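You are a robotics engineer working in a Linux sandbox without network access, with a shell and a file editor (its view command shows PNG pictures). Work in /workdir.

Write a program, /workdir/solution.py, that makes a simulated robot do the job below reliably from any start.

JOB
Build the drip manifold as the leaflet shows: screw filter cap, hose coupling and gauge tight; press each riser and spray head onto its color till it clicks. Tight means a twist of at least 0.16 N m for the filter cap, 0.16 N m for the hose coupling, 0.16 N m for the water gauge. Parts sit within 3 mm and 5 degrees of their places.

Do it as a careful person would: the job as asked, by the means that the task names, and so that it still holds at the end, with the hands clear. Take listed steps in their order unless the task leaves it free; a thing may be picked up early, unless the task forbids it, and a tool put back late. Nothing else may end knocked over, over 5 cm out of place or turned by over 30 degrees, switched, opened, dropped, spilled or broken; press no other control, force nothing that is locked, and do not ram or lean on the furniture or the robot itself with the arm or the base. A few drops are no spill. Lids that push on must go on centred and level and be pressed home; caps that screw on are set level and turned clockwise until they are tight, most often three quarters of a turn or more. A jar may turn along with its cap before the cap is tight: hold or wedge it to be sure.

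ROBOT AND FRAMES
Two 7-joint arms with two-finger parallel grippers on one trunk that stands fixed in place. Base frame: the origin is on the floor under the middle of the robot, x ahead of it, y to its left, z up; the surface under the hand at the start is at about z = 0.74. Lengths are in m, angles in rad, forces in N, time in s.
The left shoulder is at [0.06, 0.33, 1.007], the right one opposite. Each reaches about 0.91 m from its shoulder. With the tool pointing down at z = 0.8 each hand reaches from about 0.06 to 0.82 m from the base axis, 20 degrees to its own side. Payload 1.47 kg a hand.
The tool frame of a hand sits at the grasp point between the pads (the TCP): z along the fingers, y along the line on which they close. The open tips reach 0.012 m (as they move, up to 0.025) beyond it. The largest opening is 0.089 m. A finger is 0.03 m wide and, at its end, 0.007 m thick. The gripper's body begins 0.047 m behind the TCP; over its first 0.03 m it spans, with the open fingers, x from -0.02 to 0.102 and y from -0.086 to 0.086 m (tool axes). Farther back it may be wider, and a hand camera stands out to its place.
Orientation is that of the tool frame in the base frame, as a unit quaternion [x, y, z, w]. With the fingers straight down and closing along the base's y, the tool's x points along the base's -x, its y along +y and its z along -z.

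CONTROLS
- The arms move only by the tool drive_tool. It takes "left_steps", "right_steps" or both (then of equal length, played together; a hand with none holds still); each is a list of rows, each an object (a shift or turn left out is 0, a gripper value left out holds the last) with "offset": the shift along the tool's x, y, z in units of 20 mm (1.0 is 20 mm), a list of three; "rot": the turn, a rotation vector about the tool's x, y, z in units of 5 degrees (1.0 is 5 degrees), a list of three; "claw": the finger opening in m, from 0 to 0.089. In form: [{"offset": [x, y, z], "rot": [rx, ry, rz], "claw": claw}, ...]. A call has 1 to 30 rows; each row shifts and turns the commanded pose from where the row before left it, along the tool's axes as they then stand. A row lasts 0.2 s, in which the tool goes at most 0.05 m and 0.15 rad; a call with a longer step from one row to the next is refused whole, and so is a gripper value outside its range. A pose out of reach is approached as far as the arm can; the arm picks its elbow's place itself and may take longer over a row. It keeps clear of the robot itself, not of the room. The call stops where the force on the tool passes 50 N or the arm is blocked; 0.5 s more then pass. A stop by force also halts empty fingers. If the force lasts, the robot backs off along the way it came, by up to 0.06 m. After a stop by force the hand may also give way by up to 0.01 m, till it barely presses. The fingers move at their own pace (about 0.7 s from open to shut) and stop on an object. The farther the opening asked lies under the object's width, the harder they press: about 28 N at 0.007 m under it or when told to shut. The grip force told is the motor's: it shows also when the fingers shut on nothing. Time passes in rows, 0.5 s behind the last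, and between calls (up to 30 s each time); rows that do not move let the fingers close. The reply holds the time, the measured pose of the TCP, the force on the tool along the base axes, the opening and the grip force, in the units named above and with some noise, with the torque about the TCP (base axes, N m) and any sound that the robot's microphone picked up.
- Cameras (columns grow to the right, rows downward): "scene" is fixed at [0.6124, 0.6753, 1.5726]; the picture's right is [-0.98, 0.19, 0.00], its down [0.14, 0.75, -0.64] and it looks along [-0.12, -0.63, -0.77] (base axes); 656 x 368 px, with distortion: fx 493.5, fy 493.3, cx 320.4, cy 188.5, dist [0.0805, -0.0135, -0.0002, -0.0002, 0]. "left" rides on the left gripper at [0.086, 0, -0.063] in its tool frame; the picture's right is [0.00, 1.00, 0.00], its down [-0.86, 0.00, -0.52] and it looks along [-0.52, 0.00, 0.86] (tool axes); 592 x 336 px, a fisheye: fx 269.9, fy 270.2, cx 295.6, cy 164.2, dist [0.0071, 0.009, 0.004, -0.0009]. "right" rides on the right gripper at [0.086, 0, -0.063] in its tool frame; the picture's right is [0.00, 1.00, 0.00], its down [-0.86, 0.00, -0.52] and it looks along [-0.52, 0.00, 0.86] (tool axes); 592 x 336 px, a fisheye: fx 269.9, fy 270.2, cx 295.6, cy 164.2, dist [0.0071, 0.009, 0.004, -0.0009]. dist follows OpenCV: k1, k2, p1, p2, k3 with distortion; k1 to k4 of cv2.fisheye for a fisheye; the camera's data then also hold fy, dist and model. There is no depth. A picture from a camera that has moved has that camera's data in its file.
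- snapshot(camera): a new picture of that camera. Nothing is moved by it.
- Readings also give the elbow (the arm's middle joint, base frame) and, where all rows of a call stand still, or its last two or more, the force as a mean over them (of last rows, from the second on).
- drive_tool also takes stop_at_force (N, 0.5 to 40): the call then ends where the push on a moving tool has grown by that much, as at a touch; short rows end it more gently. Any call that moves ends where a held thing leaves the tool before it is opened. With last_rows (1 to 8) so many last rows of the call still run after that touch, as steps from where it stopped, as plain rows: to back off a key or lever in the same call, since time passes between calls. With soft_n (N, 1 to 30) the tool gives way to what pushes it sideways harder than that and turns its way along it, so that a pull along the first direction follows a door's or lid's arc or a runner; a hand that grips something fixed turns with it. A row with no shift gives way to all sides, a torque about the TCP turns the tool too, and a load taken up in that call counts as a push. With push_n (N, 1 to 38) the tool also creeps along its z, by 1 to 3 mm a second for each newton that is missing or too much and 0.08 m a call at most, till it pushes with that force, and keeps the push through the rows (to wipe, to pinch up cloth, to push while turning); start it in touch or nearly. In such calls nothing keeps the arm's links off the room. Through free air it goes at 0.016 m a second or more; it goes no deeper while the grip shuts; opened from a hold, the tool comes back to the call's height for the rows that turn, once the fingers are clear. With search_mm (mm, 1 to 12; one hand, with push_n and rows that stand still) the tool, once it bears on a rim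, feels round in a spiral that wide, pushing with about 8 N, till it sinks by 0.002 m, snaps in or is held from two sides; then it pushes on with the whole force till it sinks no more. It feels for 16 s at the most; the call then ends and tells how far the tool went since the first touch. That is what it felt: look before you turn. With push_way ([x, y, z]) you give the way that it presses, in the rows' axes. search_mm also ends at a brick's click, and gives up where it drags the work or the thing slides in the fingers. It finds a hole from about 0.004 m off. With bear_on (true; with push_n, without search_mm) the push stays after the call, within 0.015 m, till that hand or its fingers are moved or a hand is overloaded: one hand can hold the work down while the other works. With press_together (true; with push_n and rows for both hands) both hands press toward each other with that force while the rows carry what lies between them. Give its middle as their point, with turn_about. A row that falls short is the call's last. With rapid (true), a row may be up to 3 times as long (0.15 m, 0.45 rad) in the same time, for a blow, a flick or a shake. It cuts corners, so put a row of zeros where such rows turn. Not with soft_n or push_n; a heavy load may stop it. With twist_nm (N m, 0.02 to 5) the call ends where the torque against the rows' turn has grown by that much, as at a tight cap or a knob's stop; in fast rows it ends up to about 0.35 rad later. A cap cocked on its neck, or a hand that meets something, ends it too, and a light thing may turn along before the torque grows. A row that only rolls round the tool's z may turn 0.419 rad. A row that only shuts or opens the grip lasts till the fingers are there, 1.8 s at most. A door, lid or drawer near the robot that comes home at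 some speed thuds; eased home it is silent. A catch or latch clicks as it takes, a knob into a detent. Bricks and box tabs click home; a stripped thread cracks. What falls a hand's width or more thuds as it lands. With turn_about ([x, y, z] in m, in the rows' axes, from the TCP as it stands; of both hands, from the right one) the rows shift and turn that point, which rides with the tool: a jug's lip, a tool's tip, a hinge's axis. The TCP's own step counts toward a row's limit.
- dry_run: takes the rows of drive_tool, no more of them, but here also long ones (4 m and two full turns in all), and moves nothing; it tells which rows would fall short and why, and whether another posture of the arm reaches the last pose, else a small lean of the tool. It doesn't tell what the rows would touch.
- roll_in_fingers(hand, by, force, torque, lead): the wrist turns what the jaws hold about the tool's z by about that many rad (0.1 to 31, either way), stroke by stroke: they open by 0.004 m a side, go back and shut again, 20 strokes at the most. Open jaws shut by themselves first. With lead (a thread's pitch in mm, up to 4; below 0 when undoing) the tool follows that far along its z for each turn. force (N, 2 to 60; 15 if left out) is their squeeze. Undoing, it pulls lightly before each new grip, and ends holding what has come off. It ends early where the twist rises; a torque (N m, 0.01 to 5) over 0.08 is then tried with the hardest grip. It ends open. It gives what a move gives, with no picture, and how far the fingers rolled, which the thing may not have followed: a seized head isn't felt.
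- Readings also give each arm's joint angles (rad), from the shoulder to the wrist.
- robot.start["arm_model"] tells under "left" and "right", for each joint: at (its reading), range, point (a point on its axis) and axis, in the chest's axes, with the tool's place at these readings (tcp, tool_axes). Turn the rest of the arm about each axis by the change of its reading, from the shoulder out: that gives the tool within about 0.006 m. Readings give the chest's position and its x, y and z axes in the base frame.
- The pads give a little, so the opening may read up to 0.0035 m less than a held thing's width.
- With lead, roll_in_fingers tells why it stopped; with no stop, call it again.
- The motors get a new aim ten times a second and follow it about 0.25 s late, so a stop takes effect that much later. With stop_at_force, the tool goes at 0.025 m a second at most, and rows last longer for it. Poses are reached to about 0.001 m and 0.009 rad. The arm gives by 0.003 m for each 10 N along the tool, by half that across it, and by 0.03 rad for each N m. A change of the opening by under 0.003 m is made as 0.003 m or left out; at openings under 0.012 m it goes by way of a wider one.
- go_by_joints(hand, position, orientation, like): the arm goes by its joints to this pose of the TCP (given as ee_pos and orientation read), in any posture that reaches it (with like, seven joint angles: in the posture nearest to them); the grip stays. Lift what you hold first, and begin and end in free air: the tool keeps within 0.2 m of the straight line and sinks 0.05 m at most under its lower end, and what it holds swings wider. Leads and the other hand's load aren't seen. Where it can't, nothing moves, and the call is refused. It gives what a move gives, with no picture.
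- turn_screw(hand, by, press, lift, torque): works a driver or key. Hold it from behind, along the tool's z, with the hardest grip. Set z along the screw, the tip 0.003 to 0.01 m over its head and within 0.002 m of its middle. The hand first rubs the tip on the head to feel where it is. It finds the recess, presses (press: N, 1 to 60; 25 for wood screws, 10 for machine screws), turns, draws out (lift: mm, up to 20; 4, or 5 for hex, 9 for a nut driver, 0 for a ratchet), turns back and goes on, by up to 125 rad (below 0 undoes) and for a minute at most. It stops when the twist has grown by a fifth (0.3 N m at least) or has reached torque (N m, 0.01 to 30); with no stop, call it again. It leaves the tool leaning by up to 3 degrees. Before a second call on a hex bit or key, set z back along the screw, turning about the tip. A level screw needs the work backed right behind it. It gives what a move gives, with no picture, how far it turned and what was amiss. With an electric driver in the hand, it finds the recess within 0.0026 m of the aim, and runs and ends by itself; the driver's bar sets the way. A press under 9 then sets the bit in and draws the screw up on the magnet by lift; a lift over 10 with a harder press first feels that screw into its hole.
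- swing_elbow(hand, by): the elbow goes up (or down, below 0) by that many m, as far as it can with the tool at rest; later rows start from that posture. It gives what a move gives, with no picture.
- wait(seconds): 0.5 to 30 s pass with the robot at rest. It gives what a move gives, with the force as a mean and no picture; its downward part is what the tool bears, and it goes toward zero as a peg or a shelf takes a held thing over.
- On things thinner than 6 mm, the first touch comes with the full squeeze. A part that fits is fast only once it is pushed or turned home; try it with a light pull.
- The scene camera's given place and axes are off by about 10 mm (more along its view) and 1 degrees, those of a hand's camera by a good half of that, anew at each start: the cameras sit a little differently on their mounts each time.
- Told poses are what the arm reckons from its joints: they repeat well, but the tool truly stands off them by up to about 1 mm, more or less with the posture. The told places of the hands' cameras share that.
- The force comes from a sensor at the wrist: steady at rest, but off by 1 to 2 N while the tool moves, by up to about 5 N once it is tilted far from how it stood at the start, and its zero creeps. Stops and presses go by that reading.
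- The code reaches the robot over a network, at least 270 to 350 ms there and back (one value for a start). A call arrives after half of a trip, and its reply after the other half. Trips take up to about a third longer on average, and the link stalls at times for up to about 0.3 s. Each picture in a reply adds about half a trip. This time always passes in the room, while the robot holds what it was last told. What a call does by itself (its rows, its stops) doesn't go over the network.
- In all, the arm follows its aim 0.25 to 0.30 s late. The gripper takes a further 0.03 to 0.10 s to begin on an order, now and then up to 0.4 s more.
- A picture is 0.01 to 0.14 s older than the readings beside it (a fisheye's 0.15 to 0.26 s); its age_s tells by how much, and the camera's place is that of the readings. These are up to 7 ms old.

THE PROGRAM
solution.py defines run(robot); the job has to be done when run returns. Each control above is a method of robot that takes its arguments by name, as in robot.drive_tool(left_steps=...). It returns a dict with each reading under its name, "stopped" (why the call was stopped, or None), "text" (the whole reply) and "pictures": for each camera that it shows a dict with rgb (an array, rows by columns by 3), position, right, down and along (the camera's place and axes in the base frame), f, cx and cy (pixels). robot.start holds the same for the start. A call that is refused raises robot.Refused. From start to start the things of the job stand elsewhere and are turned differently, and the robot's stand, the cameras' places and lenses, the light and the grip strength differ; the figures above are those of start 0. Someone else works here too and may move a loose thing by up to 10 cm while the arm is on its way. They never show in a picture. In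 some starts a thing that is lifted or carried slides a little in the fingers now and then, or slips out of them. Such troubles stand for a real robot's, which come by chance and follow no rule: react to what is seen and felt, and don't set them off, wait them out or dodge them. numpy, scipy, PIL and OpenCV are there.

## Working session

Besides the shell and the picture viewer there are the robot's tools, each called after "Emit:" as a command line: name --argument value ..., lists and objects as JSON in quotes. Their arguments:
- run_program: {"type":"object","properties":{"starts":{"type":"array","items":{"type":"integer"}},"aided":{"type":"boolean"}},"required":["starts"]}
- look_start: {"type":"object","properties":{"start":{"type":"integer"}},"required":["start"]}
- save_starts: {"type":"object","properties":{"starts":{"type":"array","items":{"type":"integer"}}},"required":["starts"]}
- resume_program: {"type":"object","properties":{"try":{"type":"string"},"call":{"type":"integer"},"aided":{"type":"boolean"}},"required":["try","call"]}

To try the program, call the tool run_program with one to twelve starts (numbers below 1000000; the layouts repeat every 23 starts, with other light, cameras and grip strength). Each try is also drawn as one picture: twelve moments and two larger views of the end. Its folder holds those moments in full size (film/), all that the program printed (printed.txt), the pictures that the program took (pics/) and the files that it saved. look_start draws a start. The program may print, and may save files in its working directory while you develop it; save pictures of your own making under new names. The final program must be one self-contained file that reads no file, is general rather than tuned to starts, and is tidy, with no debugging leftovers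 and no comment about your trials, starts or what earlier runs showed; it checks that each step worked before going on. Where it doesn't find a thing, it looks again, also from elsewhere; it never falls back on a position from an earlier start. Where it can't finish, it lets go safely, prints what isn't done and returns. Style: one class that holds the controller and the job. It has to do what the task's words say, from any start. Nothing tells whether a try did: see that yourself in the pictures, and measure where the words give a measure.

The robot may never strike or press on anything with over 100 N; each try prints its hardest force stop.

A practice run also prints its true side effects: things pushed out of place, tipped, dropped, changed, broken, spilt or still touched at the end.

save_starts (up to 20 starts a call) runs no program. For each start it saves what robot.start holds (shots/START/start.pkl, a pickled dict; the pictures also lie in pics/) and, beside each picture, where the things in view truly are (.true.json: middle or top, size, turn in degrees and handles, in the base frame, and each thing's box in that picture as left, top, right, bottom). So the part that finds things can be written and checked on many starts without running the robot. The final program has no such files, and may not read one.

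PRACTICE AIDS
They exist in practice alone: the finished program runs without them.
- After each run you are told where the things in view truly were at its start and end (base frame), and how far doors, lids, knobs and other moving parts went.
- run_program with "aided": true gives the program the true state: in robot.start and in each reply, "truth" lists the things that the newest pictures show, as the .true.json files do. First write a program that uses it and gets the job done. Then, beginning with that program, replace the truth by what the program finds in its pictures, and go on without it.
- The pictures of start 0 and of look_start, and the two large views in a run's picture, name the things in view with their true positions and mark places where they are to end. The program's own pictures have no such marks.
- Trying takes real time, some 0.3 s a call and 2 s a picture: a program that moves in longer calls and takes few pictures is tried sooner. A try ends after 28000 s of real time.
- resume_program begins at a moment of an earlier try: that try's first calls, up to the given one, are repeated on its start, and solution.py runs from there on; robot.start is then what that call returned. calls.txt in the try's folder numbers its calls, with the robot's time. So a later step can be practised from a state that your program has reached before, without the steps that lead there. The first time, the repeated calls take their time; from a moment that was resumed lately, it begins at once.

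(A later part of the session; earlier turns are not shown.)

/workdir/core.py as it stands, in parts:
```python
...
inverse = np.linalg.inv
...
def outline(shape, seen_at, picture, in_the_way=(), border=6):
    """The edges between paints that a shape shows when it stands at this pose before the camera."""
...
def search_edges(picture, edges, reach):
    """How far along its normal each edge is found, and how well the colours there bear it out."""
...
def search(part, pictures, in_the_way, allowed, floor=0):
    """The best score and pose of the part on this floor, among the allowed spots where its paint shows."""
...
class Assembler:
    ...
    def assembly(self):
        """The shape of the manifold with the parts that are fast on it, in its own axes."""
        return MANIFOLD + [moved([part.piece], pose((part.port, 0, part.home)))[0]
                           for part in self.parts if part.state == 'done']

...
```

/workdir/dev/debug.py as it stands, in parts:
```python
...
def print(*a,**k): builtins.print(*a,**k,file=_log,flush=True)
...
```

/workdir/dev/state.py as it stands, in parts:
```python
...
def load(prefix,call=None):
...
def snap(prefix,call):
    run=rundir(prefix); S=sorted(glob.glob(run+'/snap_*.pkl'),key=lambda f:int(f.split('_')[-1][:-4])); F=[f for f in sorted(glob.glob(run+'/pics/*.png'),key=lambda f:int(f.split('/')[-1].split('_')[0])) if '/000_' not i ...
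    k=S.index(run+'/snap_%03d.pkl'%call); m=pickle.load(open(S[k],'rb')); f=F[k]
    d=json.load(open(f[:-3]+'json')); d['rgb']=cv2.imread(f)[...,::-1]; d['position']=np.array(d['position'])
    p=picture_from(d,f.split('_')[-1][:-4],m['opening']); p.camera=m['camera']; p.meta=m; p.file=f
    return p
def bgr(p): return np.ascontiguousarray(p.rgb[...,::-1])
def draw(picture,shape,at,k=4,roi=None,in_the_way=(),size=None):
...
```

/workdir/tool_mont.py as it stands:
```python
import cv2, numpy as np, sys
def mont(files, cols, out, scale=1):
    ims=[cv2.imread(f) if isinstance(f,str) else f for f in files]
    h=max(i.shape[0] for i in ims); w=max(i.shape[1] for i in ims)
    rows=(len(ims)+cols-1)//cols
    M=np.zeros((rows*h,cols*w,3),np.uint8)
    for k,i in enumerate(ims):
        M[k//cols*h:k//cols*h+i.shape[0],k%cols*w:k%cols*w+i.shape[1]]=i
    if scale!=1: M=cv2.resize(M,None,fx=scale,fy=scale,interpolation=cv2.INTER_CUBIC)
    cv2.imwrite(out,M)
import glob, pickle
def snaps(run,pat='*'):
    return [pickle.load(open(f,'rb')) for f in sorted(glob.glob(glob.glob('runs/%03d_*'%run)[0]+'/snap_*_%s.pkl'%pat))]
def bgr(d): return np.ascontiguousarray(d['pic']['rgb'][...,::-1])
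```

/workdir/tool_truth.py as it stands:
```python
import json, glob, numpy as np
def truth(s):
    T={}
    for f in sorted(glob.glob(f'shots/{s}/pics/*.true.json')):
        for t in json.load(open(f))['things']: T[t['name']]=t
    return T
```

```bash
cd /workdir && cat src/f_job.py
```

```text
    # ------------------------------------------------------------ picking a part up

    def plans(self, part, maps, places):
        """For each hand: the holds, the ways to pick the part at the places, and the cost of setting it on."""
        holds, cost = holds_for(part, places[0])
        opening, seat = part.width + 11, self.over_port(part, part.seat)[None]
        for hand in HANDS:
            picks = self.grasps(hand, maps, places, holds, opening, 65, 15 if abs(places[0, 2, 2]) > 0.9 else 180)
            sets = self.grasps(hand, maps, seat, holds, opening, part.rim - part.seat + 25)
            yield Record(hand=hand, holds=holds, picks=picks, cost=picks.cost + cost, onward=sets.cost,
                         width=part.width, opening=opening)

    def makeshifts(self, part, maps):
        """Like plans, but for a part in a tight spot, with less to spare; they lead only to a better place."""
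        maps = {**maps, 2: maps[0], 6: maps[2]}
        for width, holds, cost in makeshift_holds(part):
            for hand in HANDS:
                picks = self.grasps(hand, maps, part.at[None], holds, width + 7, 65, 10)
                yield Record(hand=hand, holds=holds, picks=picks, cost=picks.cost + cost,
                             onward=np.full(picks.cost.shape, np.inf), width=width, opening=width + 7)

    def choose_pick(self, part):
        """The best way to pick the part; one that cannot go on to its port counts as a long detour."""
        for clutter in (True, False):
            maps = self.relief(part, clutter)
            for plans in (self.plans(part, maps, part.at[None]), self.makeshifts(part, maps)):
                merit, k, plan = best_of((-cost, k, plan) for plan in plans
                                         for k, cost in enumerate((plan.cost + np.minimum(plan.onward, 7))[0]))
                if np.isfinite(merit):
                    return Record(part=part, hand=plan.hand, width=plan.width, opening=plan.opening, clutter=clutter,
                                  hold=plan.holds[k], tool=plan.picks.tools[0, k], joints=plan.picks.joints[0, k],
                                  direct=plan.onward[0, k] < 7)
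        part.state = 'lost'
        raise RuntimeError(f'there is no room to grasp the {part.name}')

    def sight(self, part, hand):
        """Look at the part from close by; the picture, if the part lay as expected."""
        picture, expected, others = self.snapshot(hand), part.at, self.things(part)
        score, at = confirm(part, expected, picture, others)
        if score < FOUND:
            read_paints(picture, moved(self.assembly(), self.manifold) + self.fixtures)
            part.state = 'lost'
            if self.spot(part, [picture], SURE):
                self.review([picture])
            raise RuntimeError(f'the {part.name} is not where it was')
        part.at = at
        if length(middle_of(part, at) - middle_of(part, expected)) < 7 and at[:3, 2] @ expected[:3, 2] > 0.96:
            return picture

    def take_hold(self, way):
        """Shut the fingers, and draw back unless they find the width that is due."""
        self.grip(way.hand, 0)
        if not -3 < self.opening(way.hand) - way.width < 3.5:
            self.grip(way.hand, way.opening)
            self.lift(way.hand, 50)
            raise RuntimeError(f'the fingers missed the {way.part.name}')

    def pick(self, part):
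        way = self.choose_pick(part)
        hand, grasp = way.hand, inverse(part.at) @ way.tool
        self.make_way_for(hand)
        self.travel(hand, self.relief(clutter=way.clutter), raised(way.tool, 65), way.joints, way.opening)
        for height in (24, 0):
            picture = self.sight(part, hand)
            if picture is None:
                return self.lift(hand, 0 if height else 40)
            if self.move(hand, raised(part.at @ grasp, height), picture.tool, step=10, stop_at_force=5):
                self.lift(hand, 50)
                raise RuntimeError(f'the fingers met something beside the {part.name}')
        self.take_hold(way)
        way.hold = inverse(self.snapshot(hand).tool) @ part.at
        self.held, part.state = way, 'held'
        self.lift(hand, 55)

    def check_hold(self, picture):
        """Follow the part if it has slid.

        The camera sees that only across its line of sight; the rest follows from what has been downward.
        """
        part, hold = self.held.part, self.held.hold
        sight = unit(middle_of(part, hold) - place_of(CAMERA))
        across, ends = np.cross(Y, sight), np.outer((0, part.top), Z)
        ways = np.array([3 * across, Y, 0.3 * sight])
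        score, seen = refit_hold(part, hold, picture, ways)
        for by in (-8, 8, 14):
            other_score, other = refit_hold(part, pose(by * Z) @ hold, picture, ways)
            if other_score > max(score + 0.15, FOUND):
                score, seen = other_score, other
        shift = (middle_of(part, seen) - middle_of(part, hold)) * (score > 0.3)
        if score > 0.3 and np.abs((apply(seen, ends) - apply(hold, ends)) @ across).max() > 1.3:
            downs = [way for way in (Z, -picture.tool[2, :3]) if (shift @ across) * (way @ across) > 0.4]
            way = np.sum(downs or [Z], 0)
            slid = pose(way * (shift @ across) / (way @ across)) @ hold
            self.held.hold = refit_hold(part, slid, picture, np.diag((0.3 if part.top < 50 else 2, 1, 3)))[1]
        else:
            self.held.hold = pose(shift * Y) @ hold

    def choose_place(self, maps):
        """Where to put the held part so that it can be taken to its port; the hand's pose and joints there."""
        held, part = self.held, self.held.part
        spots = pose(free_places(self.table, maps, 0.5 * part.top + 32, self.on_bench(part.port, -130, 0)))
        rests = [rest for rest in part.rests if floor_under(part, rest) < 1 and rest[2, 2] > -0.9]
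        if part.at[2, 2] < -0.9:
            rests.append(resting(part.piece, 108))
        groups, options = [part.at[None]], []
        if len(spots):
            groups += [(spots[:, None] @ spins_of(rest, 30)).reshape(-1, 4, 4) for rest in rests]
        for places in groups:
            puts = [self.grasps(held.hand, maps, raised(places, drop), held.hold[None], held.opening, 60, 10)
                    for drop in (2, 9)]
            if any(np.isfinite(put.cost).any() for put in puts):
                onward = np.min([(plan.cost + plan.onward).min(1) for plan in self.plans(part, maps, places)], 0)
                for put, extra in zip(puts, (0, 10)):
                    cost = put.cost[:, 0] + np.minimum(onward, 30) + extra + 20 * (places is groups[0])
                    options += zip(-cost, places, put.tools[:, 0], put.joints[:, 0])
        if not options:
            raise RuntimeError(f'there is no room to put the {part.name} down')
        return best_of(options)[1:]

    def put_down(self):
        maps, hand = self.relief(), self.held.hand
        place, tool, joints = self.choose_place(maps)
        self.travel(hand, maps, raised(tool, 60), joints)
        self.move(hand, raised(tool, 10))
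        self.move(hand, raised(tool, -10), step=3, stop_at_force=3)
        self.release('loose', place, 60)

    def empty(self, hand, part):
        """Open the hand just above a free place, in case the part is caught in it."""
        maps = self.relief()
        spots = free_places(self.table, maps, 90, self.on_bench(0, -110, 0))
        way = self.grasps(hand, maps, pose(spots + 30 * Z), POINTING_DOWN[None], OPEN, 60)
        if not np.isfinite(way.cost).any():
            raise RuntimeError(f'there is no room to empty the {hand} hand')
        k = way.cost.argmin()
        self.make_way_for(hand)
        self.travel(hand, maps, raised(way.tools[k, 0], 60), way.joints[k, 0])
        self.move(hand, way.tools[k, 0], step=5, stop_at_force=3)
        self.grip(hand, OPEN)
        self.lift(hand, 60)
        part.at = pose(spots[k])

    def find_again(self, part):
        """Find a lost part; one that slipped may also have lodged between the fingers."""
        hand, self.fumbled = self.fumbled, None
        if hand:
            self.lift(hand, 40)
            if self.opening(hand) < 2 and self.look_for(part):
                return
            self.empty(hand, part)
        if not self.look_for(part):
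            raise RuntimeError(f'the {part.name} is nowhere to be seen')

    def release(self, state, at, rise):
        held, self.held = self.held, None
        held.part.state, held.part.at = state, at
        self.grip(held.hand, held.opening)
        self.lift(held.hand, rise)

    # ------------------------------------------------------------ setting a part on its port

    def foot(self):
        return place_of(self.tool(self.held.hand) @ self.held.hold)

    def set_on(self, part):
        held, hand = self.held, self.held.hand
        maps, rise = self.relief(), part.rim - part.seat + 25
        way = self.grasps(hand, maps, self.over_port(part, part.seat)[None], held.hold[None], held.opening, rise)
        if not held.direct or not np.isfinite(way.cost[0, 0]):
            return self.put_down()
        self.travel(hand, maps, raised(way.tools[0, 0], rise), way.joints[0, 0])
        for offset in np.vstack([0 * X, 1.7 * about(Z, np.array([0, 180, 60, 240, 120, 300]))[:, :3, 0]]):
            for height in (5, 3.5) if not offset.any() else (4,):
                picture = self.snapshot(hand)
                self.check_hold(picture)
                if not self.check_manifold(picture):
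                    return
                place = place_of(self.over_port(part, part.rim + height)) + offset
                goal = stood_on(picture.tool @ held.hold, place) @ inverse(held.hold)
                if gap(goal, picture.tool)[1] > 8:
                    return
                touched = self.move(hand, goal, picture.tool, step=8, stop_at_force=4)
                if touched:
                    break
            if not touched and self.sink(part):
                part.turned = 0.0
                return self.release('set', self.over_port(part, self.foot()[2]), 45)
            self.lift(hand, max(part.rim - self.foot()[2], 0) + 20)
        self.lift(hand, 20)
        held.direct = False
        raise RuntimeError(f'the {part.name} does not go onto its port')

    def sink(self, part):
        """Push the held part into its seat; tell whether it went in."""
        hand = self.held.hand
        bias, self.clicked = self.force(hand)[2], False
        self.push_down(hand, 5, bias)
        if part.pitch:
            return self.foot()[2] < part.seat + 2
        for force, least in ((10, -2), (16, 1.5)):
            if part.seat + 1 < self.foot()[2] < part.rim - least:
                self.push_down(hand, force, bias)
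        return self.foot()[2] < (part.rim + part.seat) / 2

    def inspect(self, part, hand):
        """Make sure from above that the part stands on its port."""
        picture = self.snapshot(hand)
        if not self.check_manifold(picture):
            raise RuntimeError('the manifold has moved')
        score, at = settle(part, part.at, [picture], self.things(part), (4, 2, 2), 2.0)
        if score < 0.3 or length(place_of(at) - place_of(part.at)) > 6:
            part.state = 'lost'
            raise RuntimeError(f'the {part.name} is not on its port')
        return picture

    # ------------------------------------------------------------ making a part fast

    def press(self, part):
        """Press the part home with the shut fingertips."""
        maps, tip = self.relief(part), fingertip(0)
        angles = grid(np.arange(0, 360, 15), (0, -16, 16, -28, 28))
        tools = about(Z, angles[:, 0]) @ POINTING_DOWN @ about(X, angles[:, 1])
        corners = tip * Z - 6 * np.sign(tools[:, 2, 1].round(3))[:, None] * Y
        tools = tools @ pose(-corners)
        options = []
        for hand in HANDS:
            joints, cost = self.choices(hand, maps, pose(place_of(self.over_port(part, part.home + part.top))) @ tools, 0, 45)
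            cost += np.abs(angles[:, 1]) / 16 + (gap(self.tool(hand), part.at)[0] > 200)
            options.append((cost.min(), hand, cost.argmin(), joints[cost.argmin()]))
        cost, hand, k, joints = min(options, key=lambda option: option[0])
        if not np.isfinite(cost):
            raise RuntimeError(f'there is no room to press the {part.name}')

        def over_top(height):
            return pose(place_of(self.over_port(part, height + part.top))) @ tools[k]

        self.make_way_for(hand)
        self.travel(hand, self.relief(), over_top(part.home + 45), joints, 40)
        picture = self.inspect(part, hand)
        self.grip(hand, 0)
        idle = self.force(hand)
        self.move(hand, over_top(part.at[2, 3] + 3), picture.tool, step=10, stop_at_force=4)
        level = over_top(part.home + 3)[2, 3]
        depth = self.bear_down(hand, idle, level)
        if self.clicked and self.tool(hand)[2, 3] < level:
            part.state = 'done'
        self.lift(hand, 35 + depth)
        if part.state != 'done':
            raise RuntimeError(f'the {part.name} has not clicked')

    def bear_down(self, hand, idle, level):
        """Press in small steps till it has clicked below the level; tell how far the hand's aim went down.

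        The arm bends under the load, so its aim is steered against any sideways drift or force.
        """
        start, aim, load = self.tool(hand), np.zeros(3), 0
        while load < 42 and aim[2] > -50 and not (self.clicked and self.tool(hand)[2, 3] < level):
            step = 3 if load < 28 else 1.5
            stray = place_of(self.tool(hand) - start) - 0.25 * (self.force(hand) - idle) * (load > 2)
            aside = (aim - 0.8 * stray) * (1 + step / max(-aim[2], 9) * (load > 2))
            last, aim = aim, np.append(aside[:2], aim[2] - step)
            if self.drive(hand, rows_along(pose([last, aim]) @ start) + [{}]):
                break
            load = (self.force(hand) - idle)[2]
        return -aim[2]

    def choose_stroke(self, part):
        """The hand, hold, first pose and angle of the longest easy clockwise stroke round the part."""
        maps, options = self.relief(part), []
        spins = about(Z, -np.arange(0, 720, 10))
        for hand in HANDS:
            for slant in (0, -15, 15, -30, 30):
                hold = turning_hold(part, slant)
                tools = self.over_port(part, part.home) @ spins @ inverse(hold)
                joints, cost = self.choices(hand, maps, tools[:36], part.width + 9, part.seat - part.home + 25)
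                joints, fine = np.tile(joints, (2, 1)), np.tile((cost < 5) & (np.abs(joints[:, 6]) < 2.7), 2)
                links = fine[:-1] & fine[1:] & (np.abs(np.diff(joints[:, 6])) < 0.6)
                runs = [np.append(links[first:first + 30], False).argmin() for first in range(36)]
                first = np.argmax(runs)
                options.append((runs[first] - abs(slant) / 8, runs[first], Record(
                    part=part, hand=hand, width=part.width, opening=part.width + 9, hold=hold, direct=True,
                    spin=spins[first], joints=joints[first], angle=np.radians(10 * runs[first]))))
        _, run, stroke = max(options, key=lambda option: option[0] + 100 * (option[1] >= 4))
        if run < 4:
            raise RuntimeError(f'there is no room to turn the {part.name}')
        return stroke

    def turn(self, stroke, angle, **options):
        """Turn the hand clockwise round the part's axis; tell how far it went and if it was stopped."""
        count = int(abs(angle) / (0.3 if stroke.hold[2, 2] < -0.999 else 0.14)) + 1
        before = self.tool(stroke.hand)
        move = stroke.hold @ pose(turn=-angle / count * Z) @ inverse(stroke.hold)
        stopped = self.drive(stroke.hand, rows_along(np.array([np.eye(4), move])) * count, **options)
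        went = -turn_of(self.tool(stroke.hand) @ inverse(before))[2]
        return (went + 0.3) % TURN - 0.3 if stopped else angle, stopped

    def wind(self, part, stroke, resisting):
        """One stroke with the part gripped, in small steps once it resists; the angle, and if it still resists."""
        hand, went = stroke.hand, 0.0
        self.lift(hand, -part.pitch * stroke.angle / TURN)
        if not resisting:
            went, resisting = self.turn(stroke, stroke.angle, twist_nm=0.08)
        while resisting and went < stroke.angle and self.twist(hand) - stroke.idle < TIGHT + 0.03:
            went += self.turn(stroke, 0.06)[0]
            resisting = self.twist(hand) - stroke.idle > 0.04 or went < 0.3
        return went, resisting

    def screw(self, part):
        """Turn the part down stroke by stroke till it is tight; take it off again if it jams or never takes."""
        stroke = self.choose_stroke(part)
        hand = stroke.hand

        def first_pose(foot):
            return self.over_port(part, foot) @ stroke.spin @ inverse(stroke.hold)

        self.make_way_for(hand)
        self.travel(hand, self.relief(), first_pose(part.seat + 25), stroke.joints, stroke.opening)
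        picture = self.inspect(part, hand)
        if self.move(hand, first_pose(part.at[2, 3]), picture.tool, step=10, stop_at_force=5):
            self.lift(hand, 30)
            raise RuntimeError(f'the fingers met something beside the {part.name}')
        resisting = False
        while True:
            stroke.idle = self.twist(hand)
            self.take_hold(stroke)
            went, resisting = self.wind(part, stroke, resisting)
            part.turned += went
            part.at = self.over_port(part, max(part.seat - part.pitch * part.turned / TURN, part.home))
            twist = self.twist(hand)
            self.grip(hand, stroke.opening)
            tight = twist - self.twist(hand) > TIGHT
            if tight or part.turned > 7 * TURN:
                break
            self.turn(stroke, -went)
            self.move(hand, first_pose(part.at[2, 3]))
        if not tight or part.turned < TURN:
            self.take_off(part, stroke, went)
            raise RuntimeError(f'the {part.name} does not run down its thread')
        part.state = 'done'
        self.lift(hand, 45)

    def take_off(self, part, stroke, angle):
        """Turn the part back and lift it off its port, unless the thread holds it."""
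        self.take_hold(stroke)
        self.turn(stroke, -angle)
        part.turned -= angle
        self.held, part.state = stroke, 'held'
        if self.move(stroke.hand, raised(self.tool(stroke.hand), 25), step=2, stop_at_force=3):
            self.release('set', part.at, 45)

    # ------------------------------------------------------------ the job

    def advance(self, part):
        """Do the next step for the part."""
        if part.state == 'lost':
            self.find_again(part)
        elif part.state == 'loose':
            self.pick(part)
        elif part.state == 'held':
            self.set_on(part)
        elif part.pitch:
            self.screw(part)
        elif part.seat > part.home:
            self.press(part)
        else:
            self.inspect(part, min(HANDS, key=lambda hand: gap(self.tool(hand), part.at)[0]))
            part.state = 'done'

    def attempt(self, step, *arguments):
        """Try a step; tell whether it went through."""
        try:
            step(*arguments)
        except (RuntimeError, self.robot.Refused) as setback:
            print(f'Setback: {setback}.')
            return False
        return True

    def fit(self, part):
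        """Work on the part till it is fast, or for as long as there is hope; tell whether it is fast."""
        patience = 45
        while part.state != 'done' and patience > 0:
            patience -= 1 if self.attempt(self.advance, part) else 4
        return part.state == 'done'

    def let_go(self):
        """Lower the held part onto whatever is under it, and open the fingers."""
        self.move(self.held.hand, raised(self.tool(self.held.hand), -400), step=5, stop_at_force=3)
        self.release('lost', None, 80)

    def build(self):
        if self.attempt(self.survey):
            all(self.fit(part) for part in self.parts)
        for step in (self.put_down, self.let_go):
            if self.held:
                self.attempt(step)
        for hand in HANDS if self.manifold is not None else ():
            self.attempt(self.park, hand)
        left = [part.name for part in self.parts if part.state != 'done']
        print('Not done: ' + ', '.join(left) + '.' if left else 'The manifold is built.')


def run(robot):
    Assembler(robot).build()
```

```bash
cd /workdir && cat dev/debug.py dev/state.py dev/edit.py mk.sh lg
```

```text
# ======== development only
import resource, builtins, time, pickle, traceback
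_log=open('log.txt','w')
def print(*a,**k): builtins.print(*a,**k,file=_log,flush=True)
np.set_printoptions(linewidth=220,suppress=True,precision=2)
_R=Record(n=0,A=None,T={},part=None)
def _c(t): return (1000*(np.array(t['centre'])-TABLE)).round(1)
def _d(a,b):
    m=inverse(a)@b; return np.r_[place_of(m),np.degrees(turn_of(m))]
def _wrap(name,fmt):
    f=globals()[name]
    def g(*a,**k):
        r=f(*a,**k); print('     ',name,*fmt(a,r)); return r
    globals()[name]=g
_wrap('search',lambda a,r:(a[0].name,'%.2f'%r[0],None if r[1] is None else (middle_of(a[0],r[1]),r[1][:3,2])))
_wrap('confirm',lambda a,r:('%.2f'%r[0],middle_of(a[0],r[1]),'moved',middle_of(a[0],r[1])-middle_of(a[0],a[1]),'axis',r[1][:3,2],round(a[1][:3,2]@r[1][:3,2],3)))
_wrap('refit',lambda a,r:('%.2f'%r[0],_d(a[1],r[1])[[0,1,2,5]],'at',r[1][:2,3],'%.2f'%np.degrees(turn_of(r[1])[2])))
_wrap('calibrate',lambda a,r:('%.2f'%r[2],place_of(r[0]),*(_d(np.eye(4),m) for m in r[1].values())))
_rh=refit_hold
def refit_hold(*a): r=_rh(*a); _R.H.append(r); return r
class Proxy:
    def __init__(s,r): s.r=r; s.start=r.start; s.Refused=r.Refused
    def __getattr__(s,name):
        def f(**k):
            _R.n+=1; r=getattr(s.r,name)(**k)
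            if name=='dry_run' and 'fall short' in r['text']: print(_R.n,'dry_run',r['text'][:400].replace('\n',' '))
            elif name=='snapshot':
                T={t['name']:t for t in r.get('truth',())}; _R.T.update(T); _R.now=T; m=T.get('drip manifold'); t=_R.part and T.get(_R.part.name)
                print(_R.n,'snapshot',k['camera'],*(['TRUE man',_c(m)[:2],m['yaw']] if m else []),*(['TRUE part',_c(t),t['yaw'],t['tilt']] if t else []))
            elif name!='dry_run':
                h=k.get('hand') or [x for x in HANDS if x+'_steps' in k][0]
                extra=[l for l in r['text'].split('\n') if l and not l.startswith(('left','right','chest','time','stops so far'))]
                print(_R.n,h[0],len(k.get(h+'_steps',())),{a:(round(b,2) if isinstance(b,float) else b) for a,b in k.items() if 'steps' not in a and a not in('push_way','soft_n')} or '','t',r['time'],(1000*(r[h+'_ee_pos']-TABLE)).round(1),'F',np.array(r[h+'_wrist_force']),'T',np.array(r[h+'_torque']),'w %.1f'%(1000*r[h+'_width']),'q',np.array(r[h+'_joint angles']) if len(k.get(h+'_steps',()))>8 else r[h+'_joint angles'][6],extra or '')
            return r
        return f
class Debug(Assembler):
    def advance(s,part):
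        _R.part=part
        print('==',part.name,part.state,'call',_R.n,'t',s.state['time'],'cpu %.0f'%time.process_time())
        pickle.dump({k:v for k,v in vars(s).items() if k not in('robot','state','table','clutter','survey','fit')},open('state_%03d.pkl'%_R.n,'wb'))
        return Assembler.advance(s,part)
    def survey(s):
        Assembler.survey(s); pickle.dump((np.packbits(s.table),np.packbits(s.clutter>0)),open('maps.pkl','wb'))
    def snapshot(s,hand):
        p=Assembler.snapshot(s,hand)
        pickle.dump(dict(opening=s.opening(hand),camera=p.camera,manifold=s.manifold,held=s.held and (s.held.part.name,s.held.hold),parts={q.name:(q.state,q.at) for q in s.parts}),open('snap_%03d.pkl'%_R.n,'wb'))
        return p
    def check_hold(s,p):
        h=s.held; part=h.part; old=h.hold; _R.H=[]; Assembler.check_hold(s,p); t=_R.now.get(part.name)
        print('      hold',np.array([e[0] for e in _R.H]),middle_of(part,h.hold)-middle_of(part,old),'%.1f'%np.degrees(turn_of(h.hold@inverse(old)))[1],'SLID' if len(_R.H)>4 else '',*(['true-old',apply(inverse(p.tool),_c(t)[None])[0]-middle_of(part,old),'tilt %.0f'%np.degrees(np.arccos(min(1,(p.tool@old)[2,2]))),t['tilt']] if t else []))
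    def choose_pick(s,part):
        w=Assembler.choose_pick(s,part); print('   pick',w.hand,'width',w.width,round(w.opening-w.width),'slant',round(np.degrees(np.arctan2(w.hold[0,2],-w.hold[2,2]))),'direct',w.direct,'clutter',w.clutter,'z',w.tool[:3,2],w.joints); return w
    def choose_stroke(s,part):
        w=Assembler.choose_stroke(s,part); print('   stroke',w.hand,'slant',round(np.degrees(np.arctan2(w.hold[0,2],-w.hold[2,2]))),'angle %.2f'%w.angle,w.joints); return w
    def choose_place(s,maps):
        r=Assembler.choose_place(s,maps); print('   place',middle_of(s.held.part,r[0]),r[0][:3,2],'z',r[1][:3,2]); return r
    def push_down(s,hand,force,bias):
        Assembler.push_down(s,hand,force,bias)
        if s.held: p=s.held.part; print('      foot',place_of(inverse(s.over_port(p,p.rim))@pose(s.foot())),'tilt %.1f'%np.degrees(np.arccos(min(1,(s.tool(hand)@s.held.hold)[2,2]))))
def run(robot):
    _R.A=A=Debug(Proxy(robot))
    try:
        if RESUME:
            vars(A).update(pickle.load(open(RESUME+'/state_%03d.pkl'%CALL,'rb'))); t,c=pickle.load(open(RESUME+'/maps.pkl','rb')); _R.n=CALL
            for old,new in zip(A.parts,kit()): vars(old).update({k:v for k,v in vars(new).items() if k not in('state','at','turned')})
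            A.table=np.unpackbits(t)[:SPOTS[...,0].size].reshape(SPOTS.shape[:2])>0; A.clutter=np.int16(55)*np.unpackbits(c).reshape(MAP_SIZE); A.survey=lambda:pickle.dump((t,c),open('maps.pkl','wb'))
            pass
        A.build()
    except Exception: print(traceback.format_exc())
    print('END t',A.state['time'],'cpu %.0f'%time.process_time(),'rss',resource.getrusage(0).ru_maxrss//1024)
    builtins.print(''.join(l for l in open('log.txt') if l.startswith(('Setback','Giving','Not done','The mani','END','Trying','Traceback')))[-500:])
# offline Assembler from a saved state: A=load('021_start0',call=None)
import glob,json,pickle,time,os
exec(open('core.py').read())
from tool_mont import mont
from tool_truth import truth
np.set_printoptions(linewidth=200,suppress=True,precision=2)
def rundir(p): return sorted(glob.glob('runs/'+p+'*'),key=len)[0]
class Fake:
    def __init__(s,start): s.start=start; s.Refused=KeyError
def load(prefix,call=None):
    run=rundir(prefix); s=int(run.split('start')[1])%23
    A=Assembler(Fake(pickle.load(open(f'shots/{s}/start.pkl','rb'))))
    f=sorted(glob.glob(run+'/state_*.pkl'),key=lambda f:int(f.split('_')[-1][:-4]))[-1] if call is None else run+'/state_%03d.pkl'%call
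    vars(A).update(pickle.load(open(f,'rb'))); t,c=pickle.load(open(run+'/maps.pkl','rb'))
    for old,new in zip(A.parts,kit()): vars(old).update({k:v for k,v in vars(new).items() if k not in('state','at')})
    A.table=np.unpackbits(t)[:SPOTS[...,0].size].reshape(SPOTS.shape[:2])>0; A.clutter=np.int16(55)*np.unpackbits(c).reshape(MAP_SIZE)
    A.P={p.name:p for p in A.parts}
    return A
def topmap(A,centre=None,r=None,k=1):
    h=heights_of(A.things()); im=np.full(h.shape+(3,),60,np.uint8)
    im[np.kron(A.table,np.ones((2,2)))>0]=(150,180,200); im[A.clutter>0]=(200,120,200)
    c=cv2.applyColorMap(np.uint8(np.clip(h*2,0,255)),cv2.COLORMAP_JET); im[h>0]=c[h>0]
    if centre is not None:
        i,j=cells_of(np.array(centre,float)); r=int(r/2); im=im[max(i-r,0):i+r,max(j-r,0):j+r]
    return cv2.resize(np.ascontiguousarray(im[::-1,::-1]),None,fx=k,fy=k,interpolation=cv2.INTER_NEAREST)
def snap(prefix,call):
    run=rundir(prefix); S=sorted(glob.glob(run+'/snap_*.pkl'),key=lambda f:int(f.split('_')[-1][:-4])); F=[f for f in sorted(glob.glob(run+'/pics/*.png'),key=lambda f:int(f.split('/')[-1].split('_')[0])) if '/000_' not in f and 'scene' not in f]
    k=S.index(run+'/snap_%03d.pkl'%call); m=pickle.load(open(S[k],'rb')); f=F[k]
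    d=json.load(open(f[:-3]+'json')); d['rgb']=cv2.imread(f)[...,::-1]; d['position']=np.array(d['position'])
    p=picture_from(d,f.split('_')[-1][:-4],m['opening']); p.camera=m['camera']; p.meta=m; p.file=f
    return p
def bgr(p): return np.ascontiguousarray(p.rgb[...,::-1])
def draw(picture,shape,at,k=4,roi=None,in_the_way=(),size=None):
    e=outline(shape,inverse(picture.camera)@at,picture,in_the_way)
    im=np.clip(picture.rgb*picture.gains*175,0,255).astype(np.uint8)[...,::-1]
    if not len(e.points): return np.zeros((size or 50,size or 50,3),np.uint8)
    lo=e.pixels.min(0)-8; hi=e.pixels.max(0)+8
    if roi is not None: c=project(picture,apply(inverse(picture.camera)@at,np.array([roi[0]],float)))[0]; lo=c-roi[1]; hi=c+roi[1]
    if size: c=(lo+hi)/2; r=(hi-lo).max()/2; lo=c-r; hi=c+r; k=size/(2*r)
    out=cv2.warpAffine(np.ascontiguousarray(im),np.array([[k,0,-k*lo[0]],[0,k,-k*lo[1]]]),tuple(int(round(v)) for v in (hi-lo)*k),flags=cv2.INTER_CUBIC)
    miss,w=search_edges(picture,e,2)
    for u,ww in zip(e.pixels,w): cv2.circle(out,tuple(int(round(v*8)) for v in (u-lo)*k),9,(255,255,255) if ww>.4 else (255,0,255),-1,cv2.LINE_AA,3)
    return out
def survey_pics(prefix):
    run=rundir(prefix); first=min(int(f.split('_')[-1][:-4]) for f in glob.glob(run+'/state_*.pkl')); A=load(prefix,first)
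    P=[snap(prefix,c) for c in sorted(int(f.split('_')[-1][:-4]) for f in glob.glob(run+'/snap_*.pkl')) if c<=first]
    for p in P: p.camera=p.told@A.mounts[p.hand]
    return A,P
def tpose(t): return pose((*(1000*np.array(t['centre'][:2])),0))@about(Z,t['yaw'])
def set_joints(A,hand,q,opening=None):
    A.state=dict(A.state); t=forward(A.arms[hand],np.array([q],float))[0][0]
    A.state[hand+'_joint angles']=np.array(q); A.state[hand+'_ee_pos']=place_of(t)/1000+TABLE; A.state[hand+'_orientation']=Rotation.from_matrix(t[:3,:3]).as_quat()
    if opening is not None: A.state[hand+'_width']=opening/1000
    return t
def why_routes(A,hand,maps,goal,joints):
    import inspect
    src=open('core.py').read(); i=src.index('    def routes('); j=src.index('    def follow(')
    import textwrap; code=textwrap.dedent(src[i:j]).replace("        if reached.all() and not intrusion","        print(level,'unreached',np.flatnonzero(~reached),'of',len(reached),'hit',np.flatnonzero(intrusion(maps,points,2))[[0,-1]] if intrusion(maps,points,2).any() else '',len(points),intrusion(maps,points,2).max().round())\n        if reached.all() and not intrusion")
    g=dict(globals()); exec(code,g); return g['routes'](A,hand,maps,goal,joints)
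import re
def sub(f,a,b,n=1):
    s=open('/workdir/src/'+f+'.py').read(); assert s.count(a)>=1,(f,a); assert n!=1 or s.count(a)==1,(f,a,s.count(a)); open('/workdir/src/'+f+'.py','w').write(s.replace(a,b))
def between(f,a,b,new):
    s=open('/workdir/src/'+f+'.py').read(); i=s.index(a); j=s.index(b,i+1) if b else len(s); open('/workdir/src/'+f+'.py','w').write(s[:i]+new+s[j:])
#!/bin/bash
# mk.sh [final | RUN CALL]
cd /workdir
cat src/a_geometry.py src/b_shapes.py src/b2_parts.py src/c_vision.py src/d_finding.py src/e_motion.py src/f_job.py > core.py
if [ "$1" = final ]; then cp core.py solution.py; else
 { cat core.py; if [ -n "$1" ]; then echo "RESUME,CALL='$(ls -d /workdir/runs/$1*|head -1)',$2"; else echo "RESUME=None"; fi; cat dev/debug.py; [ -n "$3" ] && cat dev/$3.py; } > solution.py; fi
python3 -m py_compile solution.py && wc -l core.py
#!/bin/bash
# lg RUN [from-call to-call] : compact log
f=$(ls -d /workdir/runs/$1*|head -1)/log.txt
awk -v a=${2:-0} -v b=${3:-99999} '{ if ($1 ~ /^[0-9]+$/) n=$1+0; else if ($1=="==") {for(i=1;i<=NF;i++) if($i=="call") n=$(i+1)+0.5}; if (n>=a && n<=b) print }' $f | sed -E 's/ T \[[^]]*\]//; s/ q -?[0-9.]+ ?$//; s/ +/ /g; s/\[ /[/g; s/ \]/]/g; s/ snapshot (left|right)//; s/stop_at_force/saf/' | cut -c1-${W:-190}
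```

```bash
cd /workdir && W=220 ./lg 027_start20 660 730
```

```text
661 r 13 t 1229.5 [423.1 -324.2 92.3] F [0.3 0. 0.4] w 0.0 q [-0.07 -0.06 0.09 2.52 -0.01 0.77 -0.1] 
662 r 1 t 1231.1 [423.2 -324.5 92.4] F [0.3 -0.1 0.4] w 28.0
663 TRUE man [631. -67.] -90.0 TRUE part [425. -321. 8.] 9.0 90
 confirm 0.82 [426.44 -321.78 8.3] moved [0.23 1.15 -0.] axis [0.99 0.17 0.] 1.0
664 r 5 {'saf': 5} t 1234.5 [423.7 -322. 53.2] F [0.1 0.1 0.3] w 28.0
665 TRUE man [631. -67.] -90.0 TRUE part [425. -321. 8.] 9.0 90
 confirm 0.85 [426.52 -322.3 8.3] moved [0.08 -0.52 0.] axis [0.99 0.17 0.] 1.0
666 r 4 {'saf': 5} t 1237.3 [423.5 -321.8 27.4] F [0.3 0. 0.2] w 28.0
667 r 1 t 1238.6 [423.5 -321.7 27.5] F [0.3 0.2 0.4] w 16.8
668 TRUE man [631. -67.] -90.0 TRUE part [426. -321. 9.] 63.0 90
669 r 4 t 1241.0 [423.1 -321.8 82.4] F [0.1 0.1 0.2] w 16.8
== green spray head held call 669 t 1241.0 cpu 50
 place [436. -120. 8.3] [0.87 0.5 0.] z [-0.08 -0.05 -1.]
671 r 7 t 1244.9 [432.5 -120.2 90.6] F [0.4 0.1 0.1] w 16.8
672 r 3 t 1246.4 [432.7 -121.9 39.] F [0.3 0.2 0.3] w 16.8
673 r 8 {'saf': 3} t 1248.7 [434. -121.1 27.2] F [0.4 0.4 0.1] w 16.8 q 0.096 ["stopped in row 7 (right hand): the force on the tool changed by as much as was asked; the commanded pose now lies on the row's line, as far 
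674 r 1 t 1250.0 [434. -121.1 27.2] F [0.3 0.2 0.2] w 28.0
675 r 5 t 1251.9 [433.7 -120.8 87.5] F [0.1 0.4 0.] w 28.0
== green spray head loose call 675 t 1251.9 cpu 51
 pick left width 16.6 11 slant -85 direct True clutter True z [-0.08 -0.04 -1.] [0.84 0.54 0.01 1.69 0.1 0.93 -1.83]
677 r 15 t 1256.5 [288.6 -478.8 328.] F [0.3 0.1 0.4] w 28.0 q [-0.1 -0.76 -0.32 2.35 -0.21 1.53 -1.89] 
679 l 23 t 1262.6 [433.9 -120.7 93.5] F [0.7 0.4 0.2] w 0.0 q [0.57 0.57 0.34 1.69 -0.12 0.93 -1.69] 
680 l 1 t 1264.2 [433.6 -120.8 93.2] F [0.6 0.4 0.1] w 28.0
681 TRUE man [631. -67.] -90.0 TRUE part [435. -118. 8.] 120.0 90
 confirm 0.76 [433.04 -119.54 8.3] moved [-2.96 0.46 -0.] axis [0.87 0.5 0.] 1.0
682 l 6 {'saf': 5} t 1267.5 [431.7 -120.3 53.1] F [0.5 0.5 0.2] w 28.0
683 TRUE man [631. -67.] -90.0 TRUE part [435. -118. 8.] 120.0 90
 confirm 0.75 [432.95 -119.24 8.3] moved [-0.09 0.3 -0.] axis [0.87 0.49 0.] 1.0
684 l 4 {'saf': 5} t 1270.3 [431.2 -119.9 28.6] F [0.7 0.5 0.1] w 28.0
685 l 1 t 1271.6 [431.2 -119.8 28.8] F [0.5 0.7 0.5] w 16.4
686 TRUE man [631. -67.] -90.0 TRUE part [435. -118. 8.] 120.0 90
687 l 4 t 1273.9 [430.9 -120.2 83.8] F [0.7 0.5 0.3] w 16.4
== green spray head held call 687 t 1273.9 cpu 52
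689 l 20 t 1279.3 [609.7 -182.2 178.5] F [0.3 0.5 0.3] w 16.4 q [1.1 0.82 -0.17 1.49 -1.85 1. -0.74] 
690 TRUE man [631. -67.] -90.0 TRUE part [632. -182. 182.] 163.0 0
 hold [0.55 0.26 0.41 0.33] [0. -0.22 0.] 0.0 true-old [-2.76 0.48 1.83] tilt 0 0
 refit 0.23 [-0.24 -0.28 -0. 0.1] at [629.35 -67.83] -89.76
692 l 29 t 1287.3 [635.6 -68.4 256.9] F [0.5 0.4 0.1] w 16.4 q [0.56 0.78 0.16 0.87 -0.22 1.37 0.7] 
693 TRUE man [631. -67.] -90.0 TRUE part [635. -68. 237.] -106.0 95
 refit 0.66 [0.59 -4.94 0.01 3.06] at [631.04 -68.33] -89.94
== green spray head held call 693 t 1287.3 cpu 52
 place [512. -196. 8.3] [-0.87 0.5 0.] z [0.08 -0.04 -1.]
695 l 10 t 1292.9 [515.7 -197.6 90.4] F [0.6 0.5 0.] w 16.4 q [0.71 0.9 0.26 1.15 -0.28 1.04 0.48] 
696 l 3 t 1294.4 [514.2 -197.1 40.3] F [0.6 0.4 0.1] w 16.4
697 l 8 {'saf': 3} t 1296.5 [514.5 -197.7 28.9] F [0.5 0.2 0.3] w 16.4 q 0.487 ["stopped in row 7 (left hand): the force on the tool changed by as much as was asked; the commanded pose now lies on the row's line, as far 
698 l 1 t 1297.9 [513.7 -198.1 28.8] F [0.6 0.3 0.2] w 27.6
699 l 5 t 1299.8 [513.7 -198.3 88.7] F [0.7 0.3 0.1] w 27.6
== green spray head loose call 699 t 1299.8 cpu 54
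 pick left width 16.6 11 slant -80 direct True clutter True z [0.15 -0.09 -0.98] [0.71 0.82 0.25 1.29 -0.31 0.9 0.51]
700 l 2 t 1301.3 [515.2 -197.6 94.3] F [0.8 0.3 0.1] w 27.6
701 TRUE man [631. -67.] -90.0 TRUE part [513. -195. 8.] -119.0 90
 confirm 0.74 [512.03 -197.09 8.3] moved [0.03 -1.09 -0.] axis [-0.87 0.49 0.] 1.0
702 l 6 {'saf': 5} t 1304.7 [515.7 -198.3 52.9] F [0.8 0.3 0.1] w 27.6
703 TRUE man [631. -67.] -90.0 TRUE part [513. -195. 8.] -119.0 90
 confirm 0.80 [512.05 -196.9 8.3] moved [0.02 0.19 -0.] axis [-0.87 0.49 0.] 1.0
704 l 4 {'saf': 5} t 1307.5 [515.6 -198.1 29.7] F [0.6 0.4 0.2] w 27.6
705 l 1 t 1308.8 [515.6 -198.2 29.8] F [0.6 0.5 0.3] w 16.4
706 TRUE man [631. -67.] -90.0 TRUE part [513. -195. 8.] -119.0 90
707 l 4 t 1311.1 [516.3 -198.8 84.9] F [0.7 0.3 0.1] w 16.4
== green spray head held call 707 t 1311.1 cpu 54
709 l 27 t 1317.9 [610.8 -182.4 177.8] F [0.2 0.5 0.4] w 16.4 q [1.06 0.8 -0.13 1.48 -1.77 0.94 -0.83] 
710 TRUE man [631. -67.] -90.0 TRUE part [632. -182. 183.] 166.0 1
 hold [0.67 0.28 0.27 0.29] [0. -0.26 0.] -0.0 true-old [-2.91 0.43 0.92] tilt 0 1
 refit 0.24 [-0.14 -1.71 -0. -0.44] at [629.33 -68.19] -90.38
712 l 26 t 1325.3 [636.3 -69.8 258.6] F [0.8 0.5 0.1] w 16.4 q [0.52 0.75 0.2 0.93 -0.21 1.31 0.44] 
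713 TRUE man [631. -67.] -90.0 TRUE part [633. -68. 237.] -104.0 90
 refit 0.66 [0.21 3.29 0. -2.89] at [631.3 -68.03] -89.89
== green spray head held call 713 t 1325.3 cpu 55
715 l 26 t 1332.8 [610.3 -181.6 177.1] F [0.2 0.5 0.2] w 16.4 q [1.06 0.79 -0.14 1.49 -1.78 0.93 -0.83] 
716 TRUE man [631. -67.] -90.0 TRUE part [632. -181. 182.] 166.0 0
 hold [0.67 0.24 0.26 0.28] [0. -0.01 0.] -0.0 true-old [-2.28 1.13 1.06] tilt 0 0
 refit 0.25 [0.3 -1.8 -0.01 -0.26] at [629.5 -68.34] -90.15
718 l 27 t 1340.5 [635.7 -69.5 258.6] F [0.8 0.4 0.] w 16.4 q [0.52 0.75 0.21 0.94 -0.21 1.31 0.43] 
719 TRUE man [631. -67.] -90.0 TRUE part [632. -68. 237.] -104.0 90
 refit 0.65 [0.21 3.14 0. -2.92] at [631.14 -68.04] -89.92
== green spray head held call 719 t 1340.5 cpu 55
721 l 26 t 1347.9 [610.5 -181.8 177.2] F [0.3 0.5 0.2] w 16.4 q [1.09 0.8 -0.18 1.48 -1.76 0.92 -0.83] 
722 TRUE man [631. -67.] -90.0 TRUE part [632. -181. 182.] 166.0 0
 hold [0.68 0.27 0.28 0.3] [0. 0.02 0.] -0.0 true-old [-2.38 1.2 0.76] tilt 0 0
 refit 0.25 [0.05 -1.4 -0. -0.5] at [629.74 -68.09] -90.41
724 l 26 t 1355.3 [636.8 -69.7 258.3] F [0.6 0.7 0.] w 16.4 q [0.55 0.77 0.16 0.9 -0.19 1.33 0.43] 
725 TRUE man [631. -67.] -90.0 TRUE part [632. -68. 237.] -102.0 89
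 refit 0.65 [0.36 3.32 -0. -2.92] at [631.33 -68.18] -89.92
== green spray head held call 725 t 1355.3 cpu 56
727 l 28 t 1363.3 [610.1 -182.2 178.1] F [0.3 0.5 0.2] w 16.4 q [1.09 0.8 -0.19 1.49 -1.76 0.91 -0.81] 
728 TRUE man [631. -67.] -90.0 TRUE part [632. -182. 183.] 166.0 0
 hold [0.68 0.31 0.34 0.29] [0. 0.1 0.] -0.0 true-old [-3.04 0.22 1.41] tilt 0 0
 refit 0.24 [-0.24 -1.89 -0. -0.61] at [629.44 -67.95] -90.53
730 l 26 t 1371.0 [636.5 -69.7 258.] F [0.6 0.3 0.1] w 16.4 q [0.55 0.76 0.16 0.91 -0.18 1.32 0.42] 
```

```bash
cd /workdir && cat > v/t.py <<'E'
exec(open('dev/state.py').read())
A=load('027_start20',687)
p=snap('027_start20',690)
im=draw(p,A.assembly(),A.manifold,k=2.5,roi=((0,0,50),200))
im=cv2.resize(bgr(p),None,fx=2,fy=2)
e=outline(A.assembly(),inverse(p.camera)@A.manifold,p)
miss,w=search_edges(p,e,2)
for u,ww in zip(e.pixels,w): cv2.circle(im,tuple(int(round(v*16)) for v in u+.25),12,(255,255,255) if ww>.4 else (255,0,255),-1,cv2.LINE_AA,3)
cv2.imwrite('v/a.png',im); print(len(e.points),(w>.4).mean())
E
./py v/t.py
```

```text
328 0.4420731707317073
```

View /workdir/v/a.png

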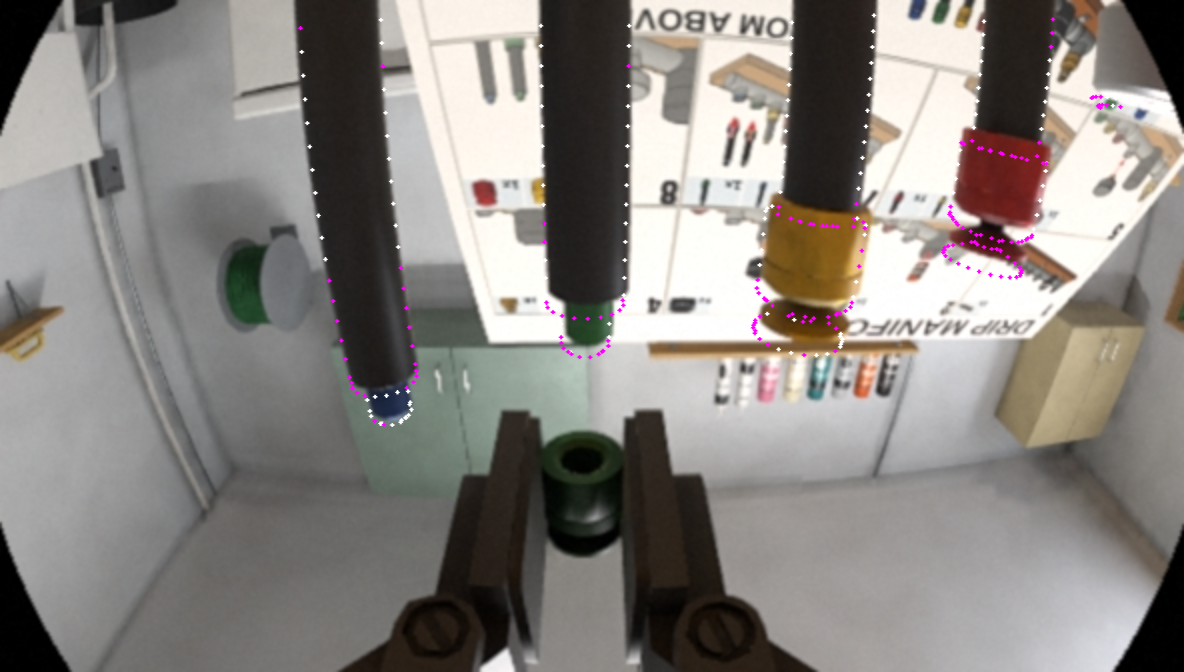

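```bash
cd /workdir && cat > v/t.py <<'E'
import glob,re,collections
import numpy as np
D=collections.defaultdict(list)
for f in sorted(glob.glob('runs/02[3-7]*/log.txt')):
    part=state=slant=None
    for l in open(f):
        if l.startswith('=='):
            m=re.match(r'== (.*) (\w+) call',l); part,state=m.groups()
        m=re.search(r'pick (\w+) width \S+ \d+ slant (-?\d+) direct (\w+)',l)
        if m: slant=int(m.group(2))
        m=re.match(r'\s+refit (\S+)',l)
        if m and state=='held':
            kind=part.split()[-1]
            D[kind,slant].append(float(m.group(1)))
for k in sorted(D): v=np.array(D[k]); print(k,len(v),v.min(),np.median(v).round(2))
E
./py v/t.py
```

```text
('cap', 0) 30 0.49 0.64
('cap', 10) 4 0.63 0.64
('coupling', 75) 22 0.48 0.58
('coupling', 85) 4 0.45 0.52
('coupling', 90) 2 0.42 0.45
('coupling', 95) 2 0.56 0.57
('gauge', -40) 2 0.46 0.48
('gauge', 0) 22 0.58 0.72
('gauge', 10) 6 0.67 0.76
('head', -100) 2 0.64 0.68
('head', -90) 16 0.33 0.45
('head', -85) 34 0.23 0.58
('head', -80) 64 0.24 0.62
('head', -75) 2 0.53 0.57
('head', -70) 2 0.4 0.4
('head', 75) 2 0.63 0.64
('head', 80) 4 0.49 0.55
('head', 85) 22 0.53 0.73
('head', 90) 10 0.31 0.54
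('head', 100) 2 0.7 0.72
('riser', -30) 2 0.6 0.6
('riser', 0) 64 0.54 0.64
('riser', 10) 4 0.63 0.7
('riser', 90) 98 0.27 0.37
('riser', 95) 2 0.52 0.53
('screen', -10) 2 0.57 0.6
('screen', 0) 28 0.57 0.66
('screen', 20) 2 0.66 0.66
```

```bash
cd /workdir && cat > v/t.py <<'E'
import glob,re,collections
import numpy as np
for f in sorted(glob.glob('runs/02[3-7]*/log.txt')):
    part=state=slant=None; D=collections.defaultdict(list); call=0
    for l in open(f):
        if l.startswith('=='):
            m=re.match(r'== (.*) (\w+) call',l); part,state=m.groups()
        m=re.match(r'(\d+) snapshot',l)
        if m: call=int(m.group(1))
        m=re.search(r'pick (\w+) width \S+ \d+ slant (-?\d+) direct (\w+)',l)
        if m: slant=int(m.group(2))
        m=re.match(r'\s+refit (\S+)',l)
        if m and float(m.group(1))<.45: D[part,state,slant].append((call,float(m.group(1))))
    for k,v in D.items(): print(f.split('/')[1][:12],k,len(v),v[:4])
E
./py v/t.py
```

```text
025_start10 ('green spray head', 'held', -90) 2 [(509, 0.41), (511, 0.4)]
025_start11 (None, None, None) 3 [(47, 0.35), (47, 0.35), (47, 0.19)]
025_start11 ('red spray head', 'held', -85) 1 [(511, 0.39)]
025_start11 ('yellow spray head', 'held', -80) 1 [(559, 0.41)]
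025_start12 (None, None, None) 1 [(46, 0.23)]
025_start14 (None, None, None) 3 [(46, 0.41), (46, 0.35), (46, 0.41)]
025_start14 ('yellow spray head', 'held', -85) 1 [(429, 0.41)]
025_start8 (None, None, None) 3 [(46, 0.43), (46, 0.09), (46, 0.31)]
025_start9 (None, None, None) 3 [(46, 0.4), (46, 0.16), (46, 0.15)]
025_start9 ('yellow spray head', 'held', -90) 2 [(476, 0.44), (478, 0.37)]
027_start15 (None, None, None) 3 [(46, 0.41), (46, 0.2), (46, 0.38)]
027_start15 ('green spray head', 'held', -80) 2 [(506, 0.39), (508, 0.41)]
027_start16 (None, None, None) 3 [(46, 0.34), (46, 0.18), (46, 0.34)]
027_start17 (None, None, None) 3 [(46, 0.42), (46, 0.44), (46, 0.43)]
027_start18 (None, None, None) 1 [(46, 0.36)]
027_start18 ('yellow spray head', 'held', -90) 2 [(457, 0.43), (459, 0.43)]
027_start19 (None, None, None) 1 [(46, 0.16)]
027_start20 ('hose coupling', 'held', 90) 1 [(141, 0.42)]
027_start20 ('red riser', 'held', 90) 50 [(269, 0.34), (271, 0.29), (277, 0.33), (279, 0.28)]
027_start20 ('red spray head', 'held', -70) 2 [(599, 0.41), (601, 0.4)]
027_start20 ('yellow spray head', 'held', 90) 2 [(637, 0.31), (639, 0.32)]
027_start20 ('green spray head', 'held', -85) 5 [(690, 0.23), (778, 0.26), (824, 0.27), (830, 0.29)]
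027_start20 ('green spray head', 'held', -80) 21 [(710, 0.24), (716, 0.25), (722, 0.25), (728, 0.24)]
027_start21 (None, None, None) 2 [(46, 0.38), (46, 0.43)]
027_start21 ('yellow spray head', 'held', -90) 2 [(432, 0.38), (434, 0.33)]
027_start22 (None, None, None) 2 [(47, 0.21), (47, 0.21)]
027_start47 (None, None, None) 1 [(46, 0.18)]
027_start50 (None, None, None) 1 [(46, 0.22)]
027_start50 ('red riser', 'held', 90) 1 [(267, 0.43)]
```

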